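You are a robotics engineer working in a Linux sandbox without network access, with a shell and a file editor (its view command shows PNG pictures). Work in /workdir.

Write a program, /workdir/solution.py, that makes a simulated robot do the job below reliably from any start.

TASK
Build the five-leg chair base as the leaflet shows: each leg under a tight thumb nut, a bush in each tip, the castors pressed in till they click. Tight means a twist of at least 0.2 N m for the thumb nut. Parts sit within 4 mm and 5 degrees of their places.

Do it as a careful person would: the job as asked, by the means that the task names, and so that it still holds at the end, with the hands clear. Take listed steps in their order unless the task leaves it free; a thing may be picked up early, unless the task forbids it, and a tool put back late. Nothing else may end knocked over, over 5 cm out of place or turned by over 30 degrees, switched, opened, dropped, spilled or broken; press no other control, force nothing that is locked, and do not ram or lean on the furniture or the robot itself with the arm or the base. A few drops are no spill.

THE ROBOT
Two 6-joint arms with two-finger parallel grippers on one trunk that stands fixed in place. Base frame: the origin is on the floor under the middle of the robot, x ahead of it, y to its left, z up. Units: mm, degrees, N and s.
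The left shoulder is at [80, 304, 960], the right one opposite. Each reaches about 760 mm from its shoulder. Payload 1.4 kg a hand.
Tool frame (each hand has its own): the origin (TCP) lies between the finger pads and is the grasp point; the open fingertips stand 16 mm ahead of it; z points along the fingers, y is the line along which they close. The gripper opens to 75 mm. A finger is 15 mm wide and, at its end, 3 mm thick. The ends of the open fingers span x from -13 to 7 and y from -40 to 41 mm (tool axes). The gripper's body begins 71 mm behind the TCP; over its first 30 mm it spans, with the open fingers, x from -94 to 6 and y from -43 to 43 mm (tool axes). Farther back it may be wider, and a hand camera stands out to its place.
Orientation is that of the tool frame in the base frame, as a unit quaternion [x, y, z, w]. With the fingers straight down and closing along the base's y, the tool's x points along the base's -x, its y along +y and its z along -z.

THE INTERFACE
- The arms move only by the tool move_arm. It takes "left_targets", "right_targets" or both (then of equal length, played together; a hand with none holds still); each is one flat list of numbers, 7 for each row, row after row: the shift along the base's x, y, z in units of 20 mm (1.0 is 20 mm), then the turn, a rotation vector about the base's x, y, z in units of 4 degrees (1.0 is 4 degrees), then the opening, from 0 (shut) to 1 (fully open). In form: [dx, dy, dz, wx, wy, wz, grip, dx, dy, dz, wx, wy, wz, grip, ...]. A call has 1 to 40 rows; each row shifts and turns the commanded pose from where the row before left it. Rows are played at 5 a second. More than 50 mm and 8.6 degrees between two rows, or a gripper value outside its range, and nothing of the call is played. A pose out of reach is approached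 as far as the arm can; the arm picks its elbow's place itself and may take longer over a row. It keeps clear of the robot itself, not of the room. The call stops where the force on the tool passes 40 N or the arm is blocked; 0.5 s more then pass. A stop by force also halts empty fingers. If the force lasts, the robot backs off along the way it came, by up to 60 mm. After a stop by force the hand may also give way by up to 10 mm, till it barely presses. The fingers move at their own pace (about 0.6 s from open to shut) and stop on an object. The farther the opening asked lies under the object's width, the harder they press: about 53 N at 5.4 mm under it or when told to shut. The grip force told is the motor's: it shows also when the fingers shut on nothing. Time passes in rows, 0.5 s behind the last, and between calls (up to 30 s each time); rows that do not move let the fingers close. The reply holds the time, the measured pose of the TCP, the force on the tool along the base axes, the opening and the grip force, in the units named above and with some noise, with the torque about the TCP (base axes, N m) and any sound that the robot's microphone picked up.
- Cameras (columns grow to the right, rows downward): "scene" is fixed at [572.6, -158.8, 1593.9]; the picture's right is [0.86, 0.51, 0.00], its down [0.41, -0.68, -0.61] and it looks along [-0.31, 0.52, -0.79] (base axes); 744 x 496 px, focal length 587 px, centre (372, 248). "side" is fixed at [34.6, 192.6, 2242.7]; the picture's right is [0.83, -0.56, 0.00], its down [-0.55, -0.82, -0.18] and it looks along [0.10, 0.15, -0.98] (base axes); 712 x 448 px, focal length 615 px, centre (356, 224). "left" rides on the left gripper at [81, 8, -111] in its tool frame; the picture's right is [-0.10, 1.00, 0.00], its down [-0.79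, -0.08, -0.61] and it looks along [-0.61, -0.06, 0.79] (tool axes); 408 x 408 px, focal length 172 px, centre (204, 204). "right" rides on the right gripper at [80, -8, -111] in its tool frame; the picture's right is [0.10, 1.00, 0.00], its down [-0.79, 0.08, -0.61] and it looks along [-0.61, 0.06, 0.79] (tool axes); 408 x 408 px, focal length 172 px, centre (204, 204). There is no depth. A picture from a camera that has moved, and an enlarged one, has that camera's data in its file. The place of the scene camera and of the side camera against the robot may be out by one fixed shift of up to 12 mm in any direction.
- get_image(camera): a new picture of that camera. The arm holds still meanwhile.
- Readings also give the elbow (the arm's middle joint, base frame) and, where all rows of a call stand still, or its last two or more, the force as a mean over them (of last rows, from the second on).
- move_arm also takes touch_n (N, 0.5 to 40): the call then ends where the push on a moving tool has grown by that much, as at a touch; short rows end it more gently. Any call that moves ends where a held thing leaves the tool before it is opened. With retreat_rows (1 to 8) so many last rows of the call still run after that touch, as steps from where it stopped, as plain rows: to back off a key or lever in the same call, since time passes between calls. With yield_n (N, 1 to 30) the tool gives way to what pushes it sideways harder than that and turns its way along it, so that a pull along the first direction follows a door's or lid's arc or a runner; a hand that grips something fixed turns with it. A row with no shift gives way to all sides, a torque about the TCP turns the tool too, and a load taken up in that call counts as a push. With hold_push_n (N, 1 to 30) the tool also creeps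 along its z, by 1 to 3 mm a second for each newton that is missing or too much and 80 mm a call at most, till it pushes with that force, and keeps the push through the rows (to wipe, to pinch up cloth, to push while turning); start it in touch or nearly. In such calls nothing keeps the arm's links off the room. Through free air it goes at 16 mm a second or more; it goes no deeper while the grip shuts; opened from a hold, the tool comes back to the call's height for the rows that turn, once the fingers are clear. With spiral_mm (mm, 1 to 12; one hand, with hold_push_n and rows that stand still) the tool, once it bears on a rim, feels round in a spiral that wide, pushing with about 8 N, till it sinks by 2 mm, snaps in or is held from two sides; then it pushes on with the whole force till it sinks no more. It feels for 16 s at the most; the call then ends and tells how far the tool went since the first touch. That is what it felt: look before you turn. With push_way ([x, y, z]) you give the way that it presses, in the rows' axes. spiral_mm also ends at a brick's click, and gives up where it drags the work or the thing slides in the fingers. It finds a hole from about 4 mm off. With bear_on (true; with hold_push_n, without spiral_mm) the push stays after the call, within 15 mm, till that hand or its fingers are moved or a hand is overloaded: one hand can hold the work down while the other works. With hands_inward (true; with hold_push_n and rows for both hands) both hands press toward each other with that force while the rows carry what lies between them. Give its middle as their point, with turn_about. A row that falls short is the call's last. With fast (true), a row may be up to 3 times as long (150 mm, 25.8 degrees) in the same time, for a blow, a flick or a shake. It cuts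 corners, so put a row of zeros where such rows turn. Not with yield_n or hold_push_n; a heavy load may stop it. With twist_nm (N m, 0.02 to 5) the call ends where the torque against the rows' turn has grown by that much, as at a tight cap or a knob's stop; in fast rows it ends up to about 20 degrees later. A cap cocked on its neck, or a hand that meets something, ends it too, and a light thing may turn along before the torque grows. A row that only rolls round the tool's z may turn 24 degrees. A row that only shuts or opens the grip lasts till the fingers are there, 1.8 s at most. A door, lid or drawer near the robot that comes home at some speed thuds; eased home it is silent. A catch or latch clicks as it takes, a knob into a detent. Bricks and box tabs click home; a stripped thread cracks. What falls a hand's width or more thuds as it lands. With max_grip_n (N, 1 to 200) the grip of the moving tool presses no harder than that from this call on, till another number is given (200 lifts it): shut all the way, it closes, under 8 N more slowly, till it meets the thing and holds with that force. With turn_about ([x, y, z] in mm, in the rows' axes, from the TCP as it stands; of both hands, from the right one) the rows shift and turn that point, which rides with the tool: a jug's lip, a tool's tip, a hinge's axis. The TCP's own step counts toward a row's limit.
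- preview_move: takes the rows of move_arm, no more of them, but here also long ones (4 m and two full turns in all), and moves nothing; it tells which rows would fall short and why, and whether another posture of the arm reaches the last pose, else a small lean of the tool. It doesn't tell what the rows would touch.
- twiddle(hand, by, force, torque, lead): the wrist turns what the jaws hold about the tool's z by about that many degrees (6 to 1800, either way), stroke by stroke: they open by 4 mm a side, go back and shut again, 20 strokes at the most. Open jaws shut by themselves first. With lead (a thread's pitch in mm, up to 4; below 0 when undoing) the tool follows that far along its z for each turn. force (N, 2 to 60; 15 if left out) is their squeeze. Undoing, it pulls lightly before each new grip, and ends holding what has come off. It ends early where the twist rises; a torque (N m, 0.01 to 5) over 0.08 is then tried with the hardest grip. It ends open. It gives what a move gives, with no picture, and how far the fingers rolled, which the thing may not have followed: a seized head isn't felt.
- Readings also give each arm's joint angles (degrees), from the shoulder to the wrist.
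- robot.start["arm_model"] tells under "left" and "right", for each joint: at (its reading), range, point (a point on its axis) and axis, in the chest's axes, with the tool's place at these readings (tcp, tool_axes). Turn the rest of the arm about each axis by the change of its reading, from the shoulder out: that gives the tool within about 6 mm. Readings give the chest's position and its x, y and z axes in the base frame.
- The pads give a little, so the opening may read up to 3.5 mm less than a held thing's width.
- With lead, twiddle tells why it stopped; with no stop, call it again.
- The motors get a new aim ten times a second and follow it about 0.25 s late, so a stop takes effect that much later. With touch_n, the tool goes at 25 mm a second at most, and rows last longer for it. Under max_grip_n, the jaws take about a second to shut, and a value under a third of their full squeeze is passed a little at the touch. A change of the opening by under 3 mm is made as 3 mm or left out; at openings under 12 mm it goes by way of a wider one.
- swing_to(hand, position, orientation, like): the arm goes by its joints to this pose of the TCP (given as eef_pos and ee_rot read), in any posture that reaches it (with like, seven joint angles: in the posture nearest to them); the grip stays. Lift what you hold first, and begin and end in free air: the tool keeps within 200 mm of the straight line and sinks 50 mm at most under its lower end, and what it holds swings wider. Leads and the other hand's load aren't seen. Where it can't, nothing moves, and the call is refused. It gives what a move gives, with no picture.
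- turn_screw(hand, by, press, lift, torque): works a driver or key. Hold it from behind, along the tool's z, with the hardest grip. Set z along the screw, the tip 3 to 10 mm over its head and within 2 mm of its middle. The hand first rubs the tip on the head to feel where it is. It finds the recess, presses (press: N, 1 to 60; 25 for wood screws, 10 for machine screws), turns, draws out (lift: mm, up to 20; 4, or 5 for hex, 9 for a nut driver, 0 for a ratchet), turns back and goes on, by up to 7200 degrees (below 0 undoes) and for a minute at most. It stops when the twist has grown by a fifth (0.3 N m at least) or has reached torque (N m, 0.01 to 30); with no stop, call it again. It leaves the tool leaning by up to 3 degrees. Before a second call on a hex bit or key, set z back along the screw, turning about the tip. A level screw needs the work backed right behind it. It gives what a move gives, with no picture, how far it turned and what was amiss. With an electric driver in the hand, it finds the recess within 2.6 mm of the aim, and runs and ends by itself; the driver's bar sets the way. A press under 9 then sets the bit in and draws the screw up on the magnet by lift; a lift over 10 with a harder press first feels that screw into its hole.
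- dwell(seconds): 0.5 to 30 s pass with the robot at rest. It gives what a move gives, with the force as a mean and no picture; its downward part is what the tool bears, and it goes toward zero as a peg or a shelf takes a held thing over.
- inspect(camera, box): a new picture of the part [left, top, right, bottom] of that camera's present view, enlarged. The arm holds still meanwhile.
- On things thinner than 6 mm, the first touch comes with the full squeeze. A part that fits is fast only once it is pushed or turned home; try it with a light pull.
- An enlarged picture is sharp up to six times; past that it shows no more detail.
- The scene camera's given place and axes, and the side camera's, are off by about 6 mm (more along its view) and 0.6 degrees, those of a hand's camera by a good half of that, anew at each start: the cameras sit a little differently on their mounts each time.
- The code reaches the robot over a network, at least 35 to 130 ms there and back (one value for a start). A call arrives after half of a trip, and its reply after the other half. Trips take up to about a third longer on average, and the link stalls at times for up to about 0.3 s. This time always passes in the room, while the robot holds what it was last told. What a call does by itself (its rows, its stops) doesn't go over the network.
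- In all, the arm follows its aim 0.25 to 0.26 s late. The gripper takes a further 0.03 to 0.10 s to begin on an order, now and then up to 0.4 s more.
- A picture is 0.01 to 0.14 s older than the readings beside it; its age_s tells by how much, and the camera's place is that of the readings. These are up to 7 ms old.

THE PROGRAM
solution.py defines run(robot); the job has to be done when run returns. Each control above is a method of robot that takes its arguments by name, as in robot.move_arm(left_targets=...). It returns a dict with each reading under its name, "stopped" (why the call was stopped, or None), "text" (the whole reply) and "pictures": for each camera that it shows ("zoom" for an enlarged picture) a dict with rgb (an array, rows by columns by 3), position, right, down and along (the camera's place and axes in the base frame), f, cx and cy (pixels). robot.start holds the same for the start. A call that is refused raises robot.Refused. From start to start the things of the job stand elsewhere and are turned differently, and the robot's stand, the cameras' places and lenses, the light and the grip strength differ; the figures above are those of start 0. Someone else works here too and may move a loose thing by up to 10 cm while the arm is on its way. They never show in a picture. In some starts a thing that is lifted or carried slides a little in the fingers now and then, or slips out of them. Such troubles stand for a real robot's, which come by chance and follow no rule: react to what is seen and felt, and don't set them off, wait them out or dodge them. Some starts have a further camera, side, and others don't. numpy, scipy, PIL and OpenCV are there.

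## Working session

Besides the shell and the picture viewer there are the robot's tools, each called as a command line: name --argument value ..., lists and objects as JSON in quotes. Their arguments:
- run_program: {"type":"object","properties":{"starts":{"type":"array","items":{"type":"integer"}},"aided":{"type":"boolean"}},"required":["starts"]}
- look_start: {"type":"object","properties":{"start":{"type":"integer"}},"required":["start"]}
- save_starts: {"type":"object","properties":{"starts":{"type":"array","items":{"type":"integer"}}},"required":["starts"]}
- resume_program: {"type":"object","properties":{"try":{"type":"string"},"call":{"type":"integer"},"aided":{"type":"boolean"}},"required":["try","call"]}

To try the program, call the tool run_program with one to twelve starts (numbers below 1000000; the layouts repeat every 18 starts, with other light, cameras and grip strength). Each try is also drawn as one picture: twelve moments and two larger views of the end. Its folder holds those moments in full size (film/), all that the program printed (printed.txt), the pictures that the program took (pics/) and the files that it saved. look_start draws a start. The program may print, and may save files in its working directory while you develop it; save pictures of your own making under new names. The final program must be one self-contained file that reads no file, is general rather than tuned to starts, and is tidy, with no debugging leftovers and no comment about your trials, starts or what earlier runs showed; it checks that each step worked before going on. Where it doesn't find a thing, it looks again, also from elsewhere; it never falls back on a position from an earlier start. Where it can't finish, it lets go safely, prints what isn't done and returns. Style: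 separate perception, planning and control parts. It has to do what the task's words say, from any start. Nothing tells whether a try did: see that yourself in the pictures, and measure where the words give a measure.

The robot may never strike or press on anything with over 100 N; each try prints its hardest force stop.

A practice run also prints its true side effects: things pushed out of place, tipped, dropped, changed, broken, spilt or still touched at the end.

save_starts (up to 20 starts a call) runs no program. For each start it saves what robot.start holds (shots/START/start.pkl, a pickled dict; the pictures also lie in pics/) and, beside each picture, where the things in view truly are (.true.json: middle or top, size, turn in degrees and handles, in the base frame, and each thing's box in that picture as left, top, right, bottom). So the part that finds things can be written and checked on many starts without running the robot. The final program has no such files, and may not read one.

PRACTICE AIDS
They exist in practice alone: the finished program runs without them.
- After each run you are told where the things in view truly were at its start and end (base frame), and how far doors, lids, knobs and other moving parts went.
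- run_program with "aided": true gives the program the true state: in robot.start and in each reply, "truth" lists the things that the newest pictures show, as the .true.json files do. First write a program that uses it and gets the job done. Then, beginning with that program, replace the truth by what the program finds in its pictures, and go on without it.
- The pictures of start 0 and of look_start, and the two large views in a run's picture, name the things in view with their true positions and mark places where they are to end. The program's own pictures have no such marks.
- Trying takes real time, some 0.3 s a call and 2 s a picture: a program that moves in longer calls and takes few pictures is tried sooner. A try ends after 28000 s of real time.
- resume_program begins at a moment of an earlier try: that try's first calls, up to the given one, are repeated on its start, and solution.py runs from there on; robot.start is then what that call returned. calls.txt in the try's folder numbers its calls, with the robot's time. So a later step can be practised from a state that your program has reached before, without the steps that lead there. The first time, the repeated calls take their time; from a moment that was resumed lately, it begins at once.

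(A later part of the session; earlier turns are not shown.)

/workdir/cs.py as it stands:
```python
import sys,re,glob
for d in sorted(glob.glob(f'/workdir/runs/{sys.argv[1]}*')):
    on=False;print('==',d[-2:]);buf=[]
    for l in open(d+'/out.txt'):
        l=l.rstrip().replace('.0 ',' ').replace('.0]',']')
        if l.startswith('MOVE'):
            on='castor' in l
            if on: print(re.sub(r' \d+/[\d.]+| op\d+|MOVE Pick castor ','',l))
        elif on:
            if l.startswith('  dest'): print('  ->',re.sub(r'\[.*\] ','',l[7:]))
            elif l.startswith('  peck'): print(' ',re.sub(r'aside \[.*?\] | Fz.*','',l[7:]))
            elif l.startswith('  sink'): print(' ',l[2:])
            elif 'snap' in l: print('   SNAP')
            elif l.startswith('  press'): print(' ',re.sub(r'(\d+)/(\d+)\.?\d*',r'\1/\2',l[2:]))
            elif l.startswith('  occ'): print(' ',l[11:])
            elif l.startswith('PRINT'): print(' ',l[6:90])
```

```bash
cd /workdir && python cs.py 044_start60 | cut -c1-130; python cs.py 044_start68 | cut -c1-130; sed -n '/^def wheels_shape/,/^def board/p' m/20_models.py | head -32; grep -n "def has_slid" -A6 m/*.py | cut -c1-150
```

```text
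== 60
[ 431 -133  797] t2 c10 l t29 J5+21 J6+50 el48
  -> 4 t0 l t31 J5-12 J6-22 el51
  #1045 IN at [-0.5 0.3 19.1] h 8.4 end [-1.9 0.8]
  sink #1047 h0.7 [-1.3 0.3 0.2 0 -0.1] Fz3
   SNAP
  press [-0.8 -1.3 -0.4] 10/838 18/833 -1/841
  #1055 castor 4 0.95 home [0.5 -0.2 0.8 0 -0.1 -0.2]
[ 582 -134  797] t3 c18 r t37 J5+11 J6+20 el90
  -> None t47 r t9 J5+2 J6-18 el44
[330  57 768] t47 c4 l t37 J5-39 J6+97 el126
  -> 3 t0 l t10 J5-13 J6-77 el90
  #1097 IN at [0.7 0.4 19.5] h 13.3 end [-1 0.3]
  sink #1100 h1.5 [-0.3 -0.7 0.1 -0.4 -0.2] Fz4
   SNAP
  press [-0.4 -0.8 0.7] 10/840 17/838 24/835 -3/840
  #1109 castor 3 0.90 home [-0.4 -0.5 0.4 -0.3 0.1 -0.5]
[ 311 -192  766] t90 c39 r t50 J5-48 J6+66 el130
  -> None t15 r t41 J5-30 J6-62 el131
[320   5 769] t48 c10 l t18 J5+15 J6-87 el105
  -> 0 t0 l t30 J5+13 J6+27 el52
  #1153 IN at [-0.5 -0.6 19.1] h 9.2 end [-1.8 -0.4]
  sink #1155 h0 [-0.2 -0.1 0.2 -0.3 0.2] Fz5
   SNAP
  press [0.3 1.2 -0.7] 10/837 3/838 0/840 4/837 0/838 -2/839
  #1166 castor 0 0.90 home [-0.1 0.1 1.3 0.1 0 1.6]
[ 506 -133  797] t118 c46 r t18 J5+5 J6+23 el83
[ 507 -133  797] t88 c38 l t38 J5+29 J6-116 el53
[ 507 -133  798] t73 c46 r t7 J5+0 J6+22 el61
[ 507 -134  797] t75 c27 l t55 J5+39 J6+36 el63
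  -> 2 t0 l t19 J5+16 J6-76 el140
  #1200 IN at [-0.7 1.3 18.4] h 15.7 11.7 end [-0.7 0.9]
  sink #1202 h-5.6 [-6.7 -1.2 -0.9 1.4 0.3] Fz4
  #1208 castor 2 0.32 NOT [0.1 -2.1 1.4 -0.8 -1.9 -179.9]
  #1208 trouble: the castor does not sit at its place
  #1214 castor 2 0.19 NOT [0.1 -0.2 11.8 1.2 0.3 9.9]
  #1217 castor 2 0.23 NOT [0.8 0.2 7.9 0.2 -0.9 -84.9]
  #1220 bush 2 0.77 home [-0.1 -0.1 0.3 0.1 0 0]
[733 -87 760] t46 c71 r t49 J5-11 J6-28 el38
  -> None t47 r t54 J5-41 J6-57 el137
  #1260 trouble: the hand met something on its way down
  -> None t90 r t30 J5+21 J6-106 el125
[363 -12 766] t90 c47 l t30 J5+27 J6-72 el78
  -> None t15 l t58 J5+16 J6+28 el152
  #1318 trouble: the castor did not stay where it was put
[324 612 768] t46 c18 l t46 J5-47 J6+102 el117
  -> 2 t0 l t1 J5-3 J6-102 el142
  #1356 IN at [-1.3 1 22.2] h 15.2 10.7 end [-0.2 0.1]
  sink #1358 h2.3 [-0.2 -0 0.2 0.1 -0.1] Fz11
  #1364 castor 2 0.82 NOT [-0.2 -0.3 2.8 0 0.3 49.7]
[283 254 829] t0 c45 l t0 J5-2 J6+49 el133
  sink #1370 h2.2 [-0.5 0.1 -0 0.3 0] Fz7
  press [-9.3 0 -3.9] 9/838 14/837 21/835 27/834 32/831 38/827 6/828 0/829 6/822 2/824 -0/833
  #1387 castor 2 0.74 home [-0.9 -0.6 2.1 0.1 -1.2 1]
  #1387 trouble: the castor does not sit at its place
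  #1393 castor 2 0.83 NOT [-0.3 -0.3 2.7 -0.4 -0.3 0.6]
  #1396 castor 2 0.74 NOT [-0.4 1.2 3.1 0.2 -0.2 1]
[276 267 829] t0 c1 l t0 J5-2 J6+6 el130
  sink #1420 h2.4 [-2.5 1.6 0.3 -0.2 0.1] Fz8
  press [-10.6 1.2 -4.8] 10/842 15/840 23/839 28/836 34/835 7/837 2/839 4/831 2/832 4/825 2/826 -0/835
  #1437 castor 2 0.78 home [-0.7 0.5 2.1 -0.3 -1.6 -1]
  #1437 trouble: the castor does not sit at its place
  #1443 castor 2 0.81 NOT [-1 -0.4 2.6 -0.5 -1.4 -1.1]
  #1446 castor 2 0.75 NOT [-1 1.3 3.4 0.3 -1.5 -0.7]
[276 267 829] t2 c7 l t22 J5+1 J6+6 el150
  sink #1471 h2.1 [-1.2 0.1 0.2 0.2 -0.1] Fz14
   SNAP
  press [-2.8 -0.8 -8.6] 10/840 11/840 10/840 10/840 10/840 8/840 4/839 0/830 -1/830
  #1485 castor 2 0.86 home [0.1 0 -0 0.3 -0.1 -0.8]
  #1488 castor 0 0.90 home [-0.1 1.5 0.5 0.8 1.1 1.2]
  #1491 castor 2 0.83 home [-0.2 -1.2 1.4 -0.3 -0.1 -1.1]
  #1494 castor 3 0.82 home [-0.9 -0.2 1.7 0.6 0.3 -0.2]
  #1497 castor 4 0.84 home [0.5 -0.8 1.5 -0.2 0.3 -0.7]
  #1498 not done: 1 of the 5 places lack their nut
  #1498 not done: 1 of the 5 places lack their bush
  #1498 not done: 1 of the 5 places lack their castor
== 68
[ 346 -171  801] t3 c14 r t3 J5-2 J6+22 el114
  -> 4 t0 r t1 J5-0 J6+105 el64
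  #1186 IN at [1.1 0.1 19.7] h 11.5 end [0.5 0.1]
  sink #1189 h1.6 [0.4 -1.5 -0.7 -0.5 -0.1] Fz4
  #1195 castor 4 0.96 NOT [0.1 0.1 2.7 -0.1 0.1 35.2]
[416  29 833] t0 c41 r t10 J5-9 J6-58 el59
  sink #1203 h2 [1.7 -0.2 0.1 0.1 -0.1] Fz4
   SNAP
  press [2 1.4 1] 9/844 15/841 24/838 -2/846
  #1213 castor 4 0.94 home [0.2 -0.1 1.4 0.4 -0.1 0.3]
[ 422 -171  801] t2 c17 l t48 J5+44 J6+51 el52
  #1224 trouble: the hand met something on its way down
[ 402 -188  800] t1 c13 l t29 J5-18 J6-41 el32
  #1247 trouble: the hand met something on its way down
[ 401 -189  801] t4 c16 r t17 J5+15 J6-55 el98
  -> None t47 r t28 J5-7 J6-14 el97
[321 102 773] t47 c2 l t37 J5+28 J6-44 el88
  -> 2 t0 l t10 J5+11 J6+85 el103
  #1298 IN at [0 -0.1 21.5] h 18.6 14.4 9.3 end [-5.3 17.1]
  sink #1301 h-0.2 [-8.6 22.6 3.5 0.9 1.2] Fz2
  press [-23.1 19.1 -10] 1/824 -5/832
  #1308 castor 2 0.22 NOT [0.1 0.1 6.1 0.5 0.5 29.9]
  #1308 trouble: the castor does not sit at its place
  #1314 castor 2 0.24 NOT [0.4 -0.1 -1.3 -0.2 -0.1 142.6]
  #1317 castor 2 0.17 home [0.3 -0.1 0.2 0.8 -1.1 -0.2]
  #1320 bush 2 0.75 home [0.1 -0 0.6 0.2 0.2 0]
[394 446 773] t47 c8 l t27 J5-8 J6+16 el70
  -> 2 t0 l t20 J5+21 J6+91 el102
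  #1349 IN at [0.1 -0.1 19.2] h 13.8 7.7 end [-0.8 0.9]
  sink #1351 h1.9 [-1 1.1 0.6 0.1 -0] Fz6
   SNAP
  press [-1.3 1.5 1.6] 10/842 15/840 22/836 28/831 -1/844
  #1361 castor 2 0.98 home [0.1 -0 1.4 0 0.1 -0]
[ 574 -170  801] t3 c22 r t27 J5+6 J6+15 el85
  -> 3 t0 r t28 J5-9 J6-20 el52
  #1382 IN at [0.9 0 19.3] h 10.2 end [0.9 -0.3]
  sink #1384 h1 [1.8 -2.5 -0.1 0.2 -0.3] Fz4
  #1390 castor 3 0.95 NOT [0.3 -0.6 2.9 0.1 0.4 -56.2]
[283 242 833] t0 c45 l t0 J5+2 J6-36 el129
  sink #1398 h1.9 [-0.1 -1.3 0 0.1 -0] Fz8
  press [-2.6 0.5 -2.5] 9/843 13/841 19/839 26/837 32/834 39/832 10/838 2/840 6/833 3/835 -0/839
  #1415 castor 3 0.83 home [0.1 -0.8 2.2 0 0.3 -1.2]
  #1415 trouble: the castor does not sit at its place
  #1421 castor 3 0.88 NOT [0.1 -0.7 3 -0.2 0.1 -1.3]
  #1424 castor 3 0.80 NOT [0.1 -0.1 3 0.3 0.3 -1.1]
[274 231 833] t0 c5 l t0 J5+2 J6+12 el128
  sink #1439 h2.2 [-0.2 1.7 0 0.1 0.2] Fz6
  press [-5.7 1.4 -3.8] 9/844 15/842 21/840 26/838 32/835 37/831 9/836 3/838 6/829 1/832 -0/838
  #1455 castor 3 0.91 NOT [-0.3 0.6 2.6 0.1 -0.4 -3.3]
  #1455 trouble: the castor does not sit at its place
  #1461 castor 3 0.83 NOT [-0.2 -0.4 2.9 -0.3 -0.4 -3.5]
  #1464 castor 3 0.79 NOT [-0.2 0.4 3.1 0.2 -0.3 -3.2]
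[274 232 833] t0 c11 l t20 J5+7 J6+13 el147
  sink #1480 h1.6 [-0.4 0.4 -0.1 -0.2 0.1] Fz8
   SNAP
  press [-1 0.9 -2.8] 10/849 16/846 17/844 17/844 17/844 14/846 11/847 3/845 -1/845
  #1495 castor 3 0.96 home [0 0.8 1.1 0.1 -0.1 -0.2]
[ 728 -211  763] t47 c34 r t51 J5-29 J6-44 el41
[ 498 -171  801] t97 c41 l t57 J5+47 J6+38 el43
  -> None t15 l t56 J5-54 J6+83 el121
[350 551 772] t45 c11 l t15 J5-13 J6+94 el112
  -> 0 t0 l t30 J5-8 J6-20 el45
  #1541 trouble: the bush does not show under the castor
  -> None t47 l t7 J5+0 J6+9 el90
  #1558 castor 0 0.17 NOT [0.4 -0.2 -1 -0.6 0.2 -108.8]
  #1561 castor 0 0.12 NOT [-0.1 -0.1 9.3 -0.2 -0.2 113.6]
  #1564 bush 0 0.86 home [-0.2 0.5 0.6 -0.6 0 -0]
[329 572 772] t47 c16 l t17 J5-2 J6+7 el73
  -> 0 t0 l t30 J5+0 J6-5 el47
  #1596 trouble: the castor has slid in the fingers
  #1602 trouble: the left arm was stopped in row 7 (left hand): the force on the tool 
  #1608 trouble: the left arm was stopped in row 4 (left hand): the force on the tool 
  #1614 trouble: the left arm was stopped in row 6 (left hand): the force on the tool 
  #1620 trouble: the left arm was stopped in row 5 (left hand): the force on the tool 
  #1620 gave up the hands do not get clear
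  #1627 not done: 1 of the 5 places lack their bush
  #1627 not done: 2 of the 5 places lack their castor
def wheels_shape(centre=(0, 0, 0)):
    """The twin wheels of a castor and the hood between them, round their centre, the axle along y."""
    shape = Shape()
    for side in (-1, 1):
        shape.frame = shift(*centre) @ turn_x(90 * side)
        shape.rod(0, (9.7, WHEEL_FACE), WHEEL_RADIUS - 0.8)
        shape.outline(0, (11, 23), WHEEL_RADIUS, 3)
        shape.rod(0, (0, 5.7), 20.9)
        shape.outline(0, (0, 5.7), 20.9, 2)
        shape.circles(0, [(9.7, 24.15, 32), (WHEEL_FACE, 22.9, 32), (WHEEL_FACE, 16.5, 16), (5.7, 20.9, 24)])
    shape.frame = np.eye(4)
    return shape


def castor_shape():
    """A castor, stem down and axle along y; the origin is the root of the stem."""
    shape = wheels_shape(CASTOR_AXLE)
    shape.rod(0, (-CASTOR_STEM, 0), 5.4)
    shape.outline(0, (-CASTOR_STEM + 2, 0), 5.4, 8)
    shape.rod(0, (1.8, 33.7), 9)
    shape.outline(0, (1.8, 33.7), 9, 8)
    shape.circles(0, [(-CASTOR_STEM, 4.4, 10), (-16.1, 5.4, 8), (0, 7.4, 10), (1.8, 9, 16), (33.7, 9, 16)])
    return shape


def leaflet_shape():
    """The leaflet, leaning back toward +x; the origin is the middle of its lower edge."""
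    shape = Shape()
    shape.block((0, 130), (-211, 211), (0, 2))
    shape.frame = turn_y(31)
    shape.block((0, 3), (-211, 211), (0, 308))
    corners = [(0, -211, 0), (0, 211, 0), (0, 211, 308), (0, -211, 308)]
m/40_parts.py:215:def has_slid(first_hold, hold):
m/40_parts.py-216-    slide = difference(inverse(hold), inverse(first_hold))
m/40_parts.py-217-    return length(slide[:3]) > 8 or length(slide[3:]) > 12
m/40_parts.py-218-
m/40_parts.py-219-
m/40_parts.py-220-def racked_castor(views, hole, screens):
m/40_parts.py-221-    """The castor that stands in the rack's hole at this place, or None."""
```

```bash
cd /workdir; ls; wc -l m/*; ls x
```

```text
build.py
cmd.py
cs.py
dev.py
devrun.py
e1.py
e2.py
ed.py
exp1.py
exp2.py
exp3.py
exp4.py
fit1.pkl
fit1.py
fit2.pkl
fit2.py
fit3.py
fit4.py
fit5.py
fit6.py
jl.py
kinfit.py
last.sh
m
m_033
m_034
m_044
mon.sh
mont.py
p1.py
p2.py
pics
plot.py
rt.py
runs
shots
show.py
solution.py
src
st.py
start0
t1.py
t10.py
t11.py
t12.py
t13.py
t14.py
t15.py
t16.py
t17.py
t18.py
t19.py
t2.py
t20.py
t21.py
t22.py
t23.py
t24.py
t25.py
t26.py
t27.py
t28.py
t29.py
t3.py
t30.py
t31.py
t32.py
t33.py
t34.py
t35.py
t36.py
t37.py
t38.py
t39.py
t4.py
t40.py
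t41.py
t42.py
t5.py
t6.py
t7.py
t8.py
t9.py
tab.py
tr.py
v
x
    19 m/00_head.py
   104 m/10_geometry.py
   402 m/20_models.py
    68 m/25_errors.py
   306 m/30_vision.py
    64 m/35_search.py
   298 m/40_parts.py
   142 m/45_scene.py
    88 m/50_space.py
   416 m/55_grasps.py
   212 m/60_control.py
   273 m/70_looking.py
   329 m/75_skills.py
   149 m/80_job.py
  2870 total
far.py
hooks.py
j1.py
j2.py
j3.py
j4.py
j5.py
k1.py
k2.py
o.py
old
r.py
s1.py
```

```bash
cd /workdir; cat m/75_skills.py
```

```text
# =============================================================================
# Control: handling loose things
# =============================================================================

FULL_GRIP, LIGHT_GRIP = 200, 14     # N


class Handler:
    """Picks parts up, puts them down and slides things; each step is checked, and a failed one raises Trouble."""

    def __init__(self, shop):
        self.shop, self.scene = shop, shop.scene

    def _approach(self, move):
        """Looks at the part from over the move's first tool pose; returns how it lies off the plan, if not by much."""
        arm, part, planned = move.arm, move.part, move.part.pose
        tips = transform(move.tools[0], finger_points(move.opening))[:, 2].min()
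        self.shop.travel(arm, raised(arm.errors, move.tools[0], part.points()[:, 2].max() - tips + 16), move.opening)
        place = self.scene.place_under(part.kind, part.pose)
        if place is not None:
            self.shop.watch_seat(arm, part.kind, place)
        elif not self.shop.recheck(arm, part):
            raise Trouble(f"the {part.kind} is not where it was")
        offset = difference(part.pose, planned)
        return part.pose @ inverse(planned) if length(offset[:3]) < 6 and length(offset[3:]) < 8 else None

    def grasp(self, pick):
        """Shuts the fingers on a part and returns guesses at its hold; none if the pick must be planned anew."""
        arm, part, motion = pick.arm, pick.part, self._approach(pick)
        if motion is None:
            return []
        arm.lower(motion @ pick.tools[0], pick.pinch)
        arm.set_grip(0, max_grip_n=FULL_GRIP)
        if not -5 < arm.width - pick.width < 8:
            raise Trouble(f"the fingers missed the {part.kind}")
        as_it_lay = inverse(arm.tool) @ part.pose @ pick.twin
        slip = difference(as_it_lay @ inverse(pick.hold) @ shift(*pick.pinch), shift(*pick.pinch))
        squared = nudge(slip * [1, 0, 1, 0, 1, 0], pick.pinch) @ pick.hold
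        self.scene.loose.remove(part)
        arm.load, arm.hold = part, squared
        return [squared, shift(y=-slip[1]) @ as_it_lay]

    def pick_up(self, arm, guesses):
        arm.lift(32, 5)
        self.shop.measure_hold(arm, guesses=guesses)

    def put_down(self, arm, pose):
        part, hold = arm.load, arm.hold
        self.shop.travel(arm, shift(z=16) @ pose @ inverse(hold))
        self.shop.measure_hold(arm, 0.0)
        if has_slid(hold, arm.hold):
            pose = self._way_down(arm)
            self.shop.travel(arm, shift(z=16) @ pose @ inverse(arm.hold))
        arm.lower(pose @ inverse(arm.hold), transform(arm.hold, MIDDLES[part.kind]))
        part.pose = arm.load_pose
        self.scene.loose.append(part)
        arm.release(16, 40)
        if not self.shop.recheck(arm, part):
            raise Trouble(f"the {part.kind} did not stay where it was put")

    def get_clear(self, arm):
        """Takes the hand up from wherever it is, and puts down what it carries."""
        arm.anchor()
        if arm.load:
            arm.set_grip(0, max_grip_n=FULL_GRIP)
            arm.load = arm.load if arm.width > 5 else None
        if not arm.load:
            arm.set_grip(arm.width + 12)
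        arm.lift(max(self.scene.level + 110 - arm.tool[2, 3], 30))
        if arm.load:
            self.shop.measure_hold(arm, 0.0)
            self.put_down(arm, self._way_down(arm))

    def _way_down(self, arm):
        return Planner(self.scene, [arm], arm.load.kind, [], True).destination(arm)[1]

    def drag(self, drag):
        """Bears lightly on the far rim of a part with the shut fingers and pulls it along."""
        arm, part, motion = drag.arm, drag.part, self._approach(drag)
        if motion is None:
            return
        start = shift(*transform(motion, middle(part)) - middle(part)) @ drag.tools[0]
        way, tip = drag.tools[-1, :3, 3] - drag.tools[0, :3, 3], FINGERTIP * UP
        arm.approach(shift(z=6) @ start, tip)
        arm.approach(start, tip, touching=True)
        arm.go_on()
        arm.go(arm.line(shift(*way) @ arm.tool, 3), force=1.0 * unit(way) - 2 * UP)
        part.pose = shift(*way) @ part.pose
        arm.lift(30)
        if not self.shop.recheck(arm, part):
            raise Trouble(f"the {part.kind} did not follow the fingers")

    def shift_hub(self, arm, way):
        """Slides the hub with its jig, pulling no harder than it takes."""
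        scene, shop, pinch = self.scene, self.shop, 12 * UP
        tool, width = hub_grasp(scene, arm, way)
        shop.travel(arm, shift(z=35) @ tool, width + 11)
        before = scene.hub.pose
        shop.observe(arm, {scene.hub: sliding(3, 1)}, [(transform(tool, pinch), 60)])
        arm.lower(scene.hub.pose @ inverse(before) @ tool, pinch)
        arm.set_grip(0, max_grip_n=FULL_GRIP)
        start, force = arm.tool, 4.0
        for _ in range(30):
            rest = (start[:3, 3] + way - arm.tool[:3, 3]) * [1, 1, 0]
            if rest @ unit(way) < 5 or arm.width < width - 9:
                break
            aim = shift(*way - rest + 8 * unit(rest)) @ start
            if arm.push(aim, force * unit(rest) + min(force, 10) * UP, transform(aim, pinch)):
                break
            if length((start[:3, 3] + way - arm.tool[:3, 3])[:2]) > length(rest) - 3:
                force += 2
        arm.set_grip(0, 2)
        scene.carry(shift(*(arm.tool[:3, 3] - start[:3, 3]) * [1, 1, 0]))
        arm.release(11, 60)
        shop.relocate_hub(arm)


# =============================================================================
# Control: fitting the parts
# =============================================================================

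# How far past the rim a part must have sunk to count as in, and the height from which it needs no more stirring.
WELL_IN = {"leg": 7.0, "nut": 2.4, "bush": 6.0, "castor": 7.5}
DEEP = {"leg": 7.5, "bush": 9.0, "castor": 9.0}


class Feeler:
    """The odds that the way in lies so far beside where it seems to be, given the pecks that have missed."""

    SPOTS = np.c_[(*grid(*[np.arange(-7, 7.1, 0.5)] * 2), np.zeros(29 ** 2))]

    def __init__(self, sight):
        along, across, _ = transform(turn_z(-heading(sight)), self.SPOTS).T
        self.odds = (1 + (along / 1.8) ** 2 + (across / 1.2) ** 2) ** -2

    def _catches(self, places):
        return np.exp(-(length(self.SPOTS[:, :2] - places[..., None, :2]) / 1.7) ** 2)

    def aim(self):
        return self.SPOTS[(self._catches(self.SPOTS) @ self.odds).argmax()]

    def missed(self, place):
        self.odds = self.odds * (1 - 0.85 * self._catches(place))


class Seating:
    """Brings the part in an arm's fingers home at a place; pose is that of its seat, turned to suit the hand."""

    PECKS = 14
    PRESSES = (12, 20, 28, 36, 44)      # N
    SHOVES = (54, 64, 76)               # N; these end in a stop by force, so they have to be quick

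    def __init__(self, shop, arm, place, pose):
        self.shop, self.scene, self.arm, self.place = shop, shop.scene, arm, place
        self.kind, self.first_hold, self.aside = arm.load.kind, arm.hold, np.zeros(3)
        turn = heading((inverse(self.scene.seat(self.kind, place)) @ pose)[:3, 0])
        self.twin, self.entered = turn_z(turn * (self.kind != "leg")), False

    @property
    def tip(self):
        """The part's tip in the tool frame."""
        return transform(self.arm.hold, TIPS[self.kind])

    def offset(self):
        return self.scene.offset(self.kind, self.place, self.arm.load_pose)

    def goal(self, height):
        """The tool's pose with the part at that height over its seat."""
        seat = self.scene.seat(self.kind, self.place)
        return shift(*self.aside + height * UP) @ seat @ self.twin @ inverse(self.arm.hold)

    def enter(self):
        """Feels for the way in with light pecks, first where the camera has it and then round about."""
        arm, kind = self.arm, self.kind
        self.shop.travel(arm, self.goal(ENTRY[kind] + 30), rest=0)
        feeler = Feeler(transform(arm.tool, self.tip) - (arm.tool @ arm.errors.mount())[:3, 3])
        for number in range(self.PECKS):
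            if number % 2 == 0:
                self._line_up()
            self.aside = feeler.aim()
            landing = self.aside + arm.approach(self.goal(ENTRY[kind] - 2), self.tip, touching=True)
            if self._gives_way():
                self.entered = True
                return
            feeler.missed(landing)
        raise Trouble(f"the {kind} does not find its way in")

    def _line_up(self):
        """Holds the part just over its stud or hole and measures both, again if they were not where expected."""
        arm, kind, self.aside = self.arm, self.kind, np.zeros(3)
        for _ in range(3):
            before = self.goal(ENTRY[kind] + 9)
            arm.approach(before, self.tip)
            self.shop.measure_hold(arm, views=self.shop.watch_seat(arm, kind, self.place))
            if has_slid(self.first_hold, arm.hold):
                raise Trouble(f"the {kind} has slid in the fingers")
            off = difference(arm.tool, self.goal(ENTRY[kind] + 9))
            if length(self.offset()[:2]) < 4 and abs(off[2]) < 5 and length(off[3:]) < 3.5:
                return

    def _gives_way(self):
        """Goes on down as long as the part follows, and tells whether that takes it well in."""
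        now = self.offset()[2]
        while True:
            self.arm.go_on()
            before, now = now, self.offset()[2]
            if now < ENTRY[self.kind] - WELL_IN[self.kind]:
                return True
            if now > before - 1.5:
                return False

    def _sink(self, height, force, stirs):
        """Pushes the part gently down to that height, stirring harder each time it catches; returns its height."""
        catches, now = 0, self.offset()[2]
        while now > height and catches <= stirs:
            tip = transform(self.arm.tool, self.tip)
            wiggle = about_upright(tip, 0.8 * catches * (-1) ** catches)
            goal = wiggle @ self.goal(max(now - (5 if stirs else 3), -1))
            self.arm.push(goal, -(force + catches) * UP, tip, 1.2 * catches)
            before, now = now, self.offset()[2]
            if now > before - 1:
                catches += 1 if stirs and now > DEEP[self.kind] else stirs + 1
        return now

    def finish(self):
        """Brings home a part that has found its way in, lets go and checks it; it is never lifted out again."""
        arm, kind, key = self.arm, self.kind, (self.kind, self.place)
        arm.load, self.aside, whole = None, np.clip(self.offset(), -3, 3) * [1, 1, 0], True
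        if kind == "nut":
            Screwing(self.scene, arm, self.place).run(np.clip(self.offset()[2], 0, 9))
            self.scene.fast.add(key)
        elif kind == "castor":
            self._sink(0.5, 3, 3)
            steep = angle_between(arm.tool[:3, 2], -UP) < PRESSING_TILT + 3
            whole = (steep or not self.entered) and (self._swivel() or key in self.scene.askew)
            if whole and (key in self.scene.fast or self._press()):
                self.scene.fast.add(key)
        else:
            self._swivel()
            self._sink(0.5, 3, 3)
        arm.release(12, 50 if kind == "castor" else 30)
        if not self.shop.examine(arm, kind, self.place) or (whole and key not in self.scene.fitted):
            raise Trouble(f"the {kind} does not sit at its place")

    def _swivel(self):
        """Turns the part about its tip toward the heading that it is to have, and tells whether it got there."""
        arm = self.arm
        turn = -self.scene.swing(self.kind, self.place, arm.load_pose)
        if abs(turn) < 1.5:
            return True
        angles = np.linspace(0, turn, int(abs(turn) / 5) + 2)[1:]
        tools = about_upright(transform(arm.tool, self.tip), angles) @ arm.tool
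        free = np.logical_and.accumulate(np.isfinite(pose_costs(arm, tools, arm.width, self.scene.relief())))
        if free.any():
            arm.go(arm.joints_for(tools[free]))
        return free.all()

    def _press(self):
        """Presses a castor in ever harder till it clicks, and tells whether it did."""
        arm = self.arm
        ease, lead = arm.joints + arm.BIAS, arm.lead(-UP, arm.load_pose[:3, 3])
        arm.clicked = False
        for force in self.PRESSES + self.SHOVES:
            forces = [force] * 3 if force in self.PRESSES else [30] * 4 + [force] * 3
            arm.send(ease + np.outer(forces, lead), fast=force in self.SHOVES)
            if arm.clicked or length(self.offset()) > 25:
                break
        arm.send([ease] * 3)
        return arm.clicked


class Screwing:
    """Runs a nut down its stud with a light grip, which slips when it bears, and tightens it with a hard one."""

    TIGHT = 0.5             # N m as the motors read it, which leaves room for their friction
    PITCH = 1.25
    GRASP_HEIGHT = 20.0     # of the TCP over the nut's foot

    def __init__(self, scene, arm, place):
        self.arm, self.seat = arm, scene.seat("nut", place)[:3, 3]

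    def run(self, height):
        twists = []
        self.arm.set_grip(0, max_grip_n=LIGHT_GRIP)
        while height > -1.5:
            try:
                height -= self._stroke(2.0 * (not twists))
            except Trouble:         # the fingers slide round a nut that bears, which may end the stroke
                break
            twists.append(self.arm.moment[2])
            if len(twists) > 2 and height < 3.5 and twists[-1] > np.median(twists[:-1]) + 0.09:
                break
            self._regrip(max(height, 0), STROKE, LIGHT_GRIP)
        self._tighten()

    def _stroke(self, sink):
        """Turns the nut down as far as the wrist goes, and returns by how much it should have sunk."""
        arm, start = self.arm, self.arm.tool
        angle = STROKE + hand_roll(arm.side, start)
        travel, shares = angle / 360 * self.PITCH, np.linspace(0, 1, int(abs(angle) / 8) + 2)[1:]
        tools = shift(z=-(travel + sink) * shares) @ about_upright(self.seat, -angle * shares) @ start
        arm.go(arm.joints_for(tools), force=np.zeros(3))
        return travel

    def _regrip(self, height, roll, grip):
        """Opens the fingers, rolls the hand back and takes the nut anew, with its foot at that height."""
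        arm = self.arm
        arm.set_grip(38, 2)
        now = hand_roll(arm.side, arm.tool)
        rolls = heading(self.seat - shoulder(arm.side)) + np.linspace(now, roll, int(abs(roll - now) / 8) + 2)[1:]
        place = shift(*self.seat + (height + self.GRASP_HEIGHT) * UP)
        arm.go(arm.joints_for(place @ turn_z(rolls) @ FINGERS_DOWN @ shift(-Grasps.PAD_MIDDLE)))
        arm.set_grip(0, max_grip_n=grip)
        if not 20 < arm.width < 30:
            raise Trouble("the fingers missed the nut on its stud")

    def _tighten(self):
        arm = self.arm
        for _ in range(8):
            self._regrip(0, 30, FULL_GRIP)
            for lead in itertools.chain((3, 5, 7, 8, 9), itertools.repeat(10, 10)):
                arm.send([arm.joints_for(about_upright(self.seat, -lead) @ arm.tool) + arm.BIAS] * 4)
                if arm.moment[2] > self.TIGHT and lead >= 7:
                    return
                if hand_roll(arm.side, arm.tool) < -60:
                    break
        raise Trouble("the nut does not get tight")
```

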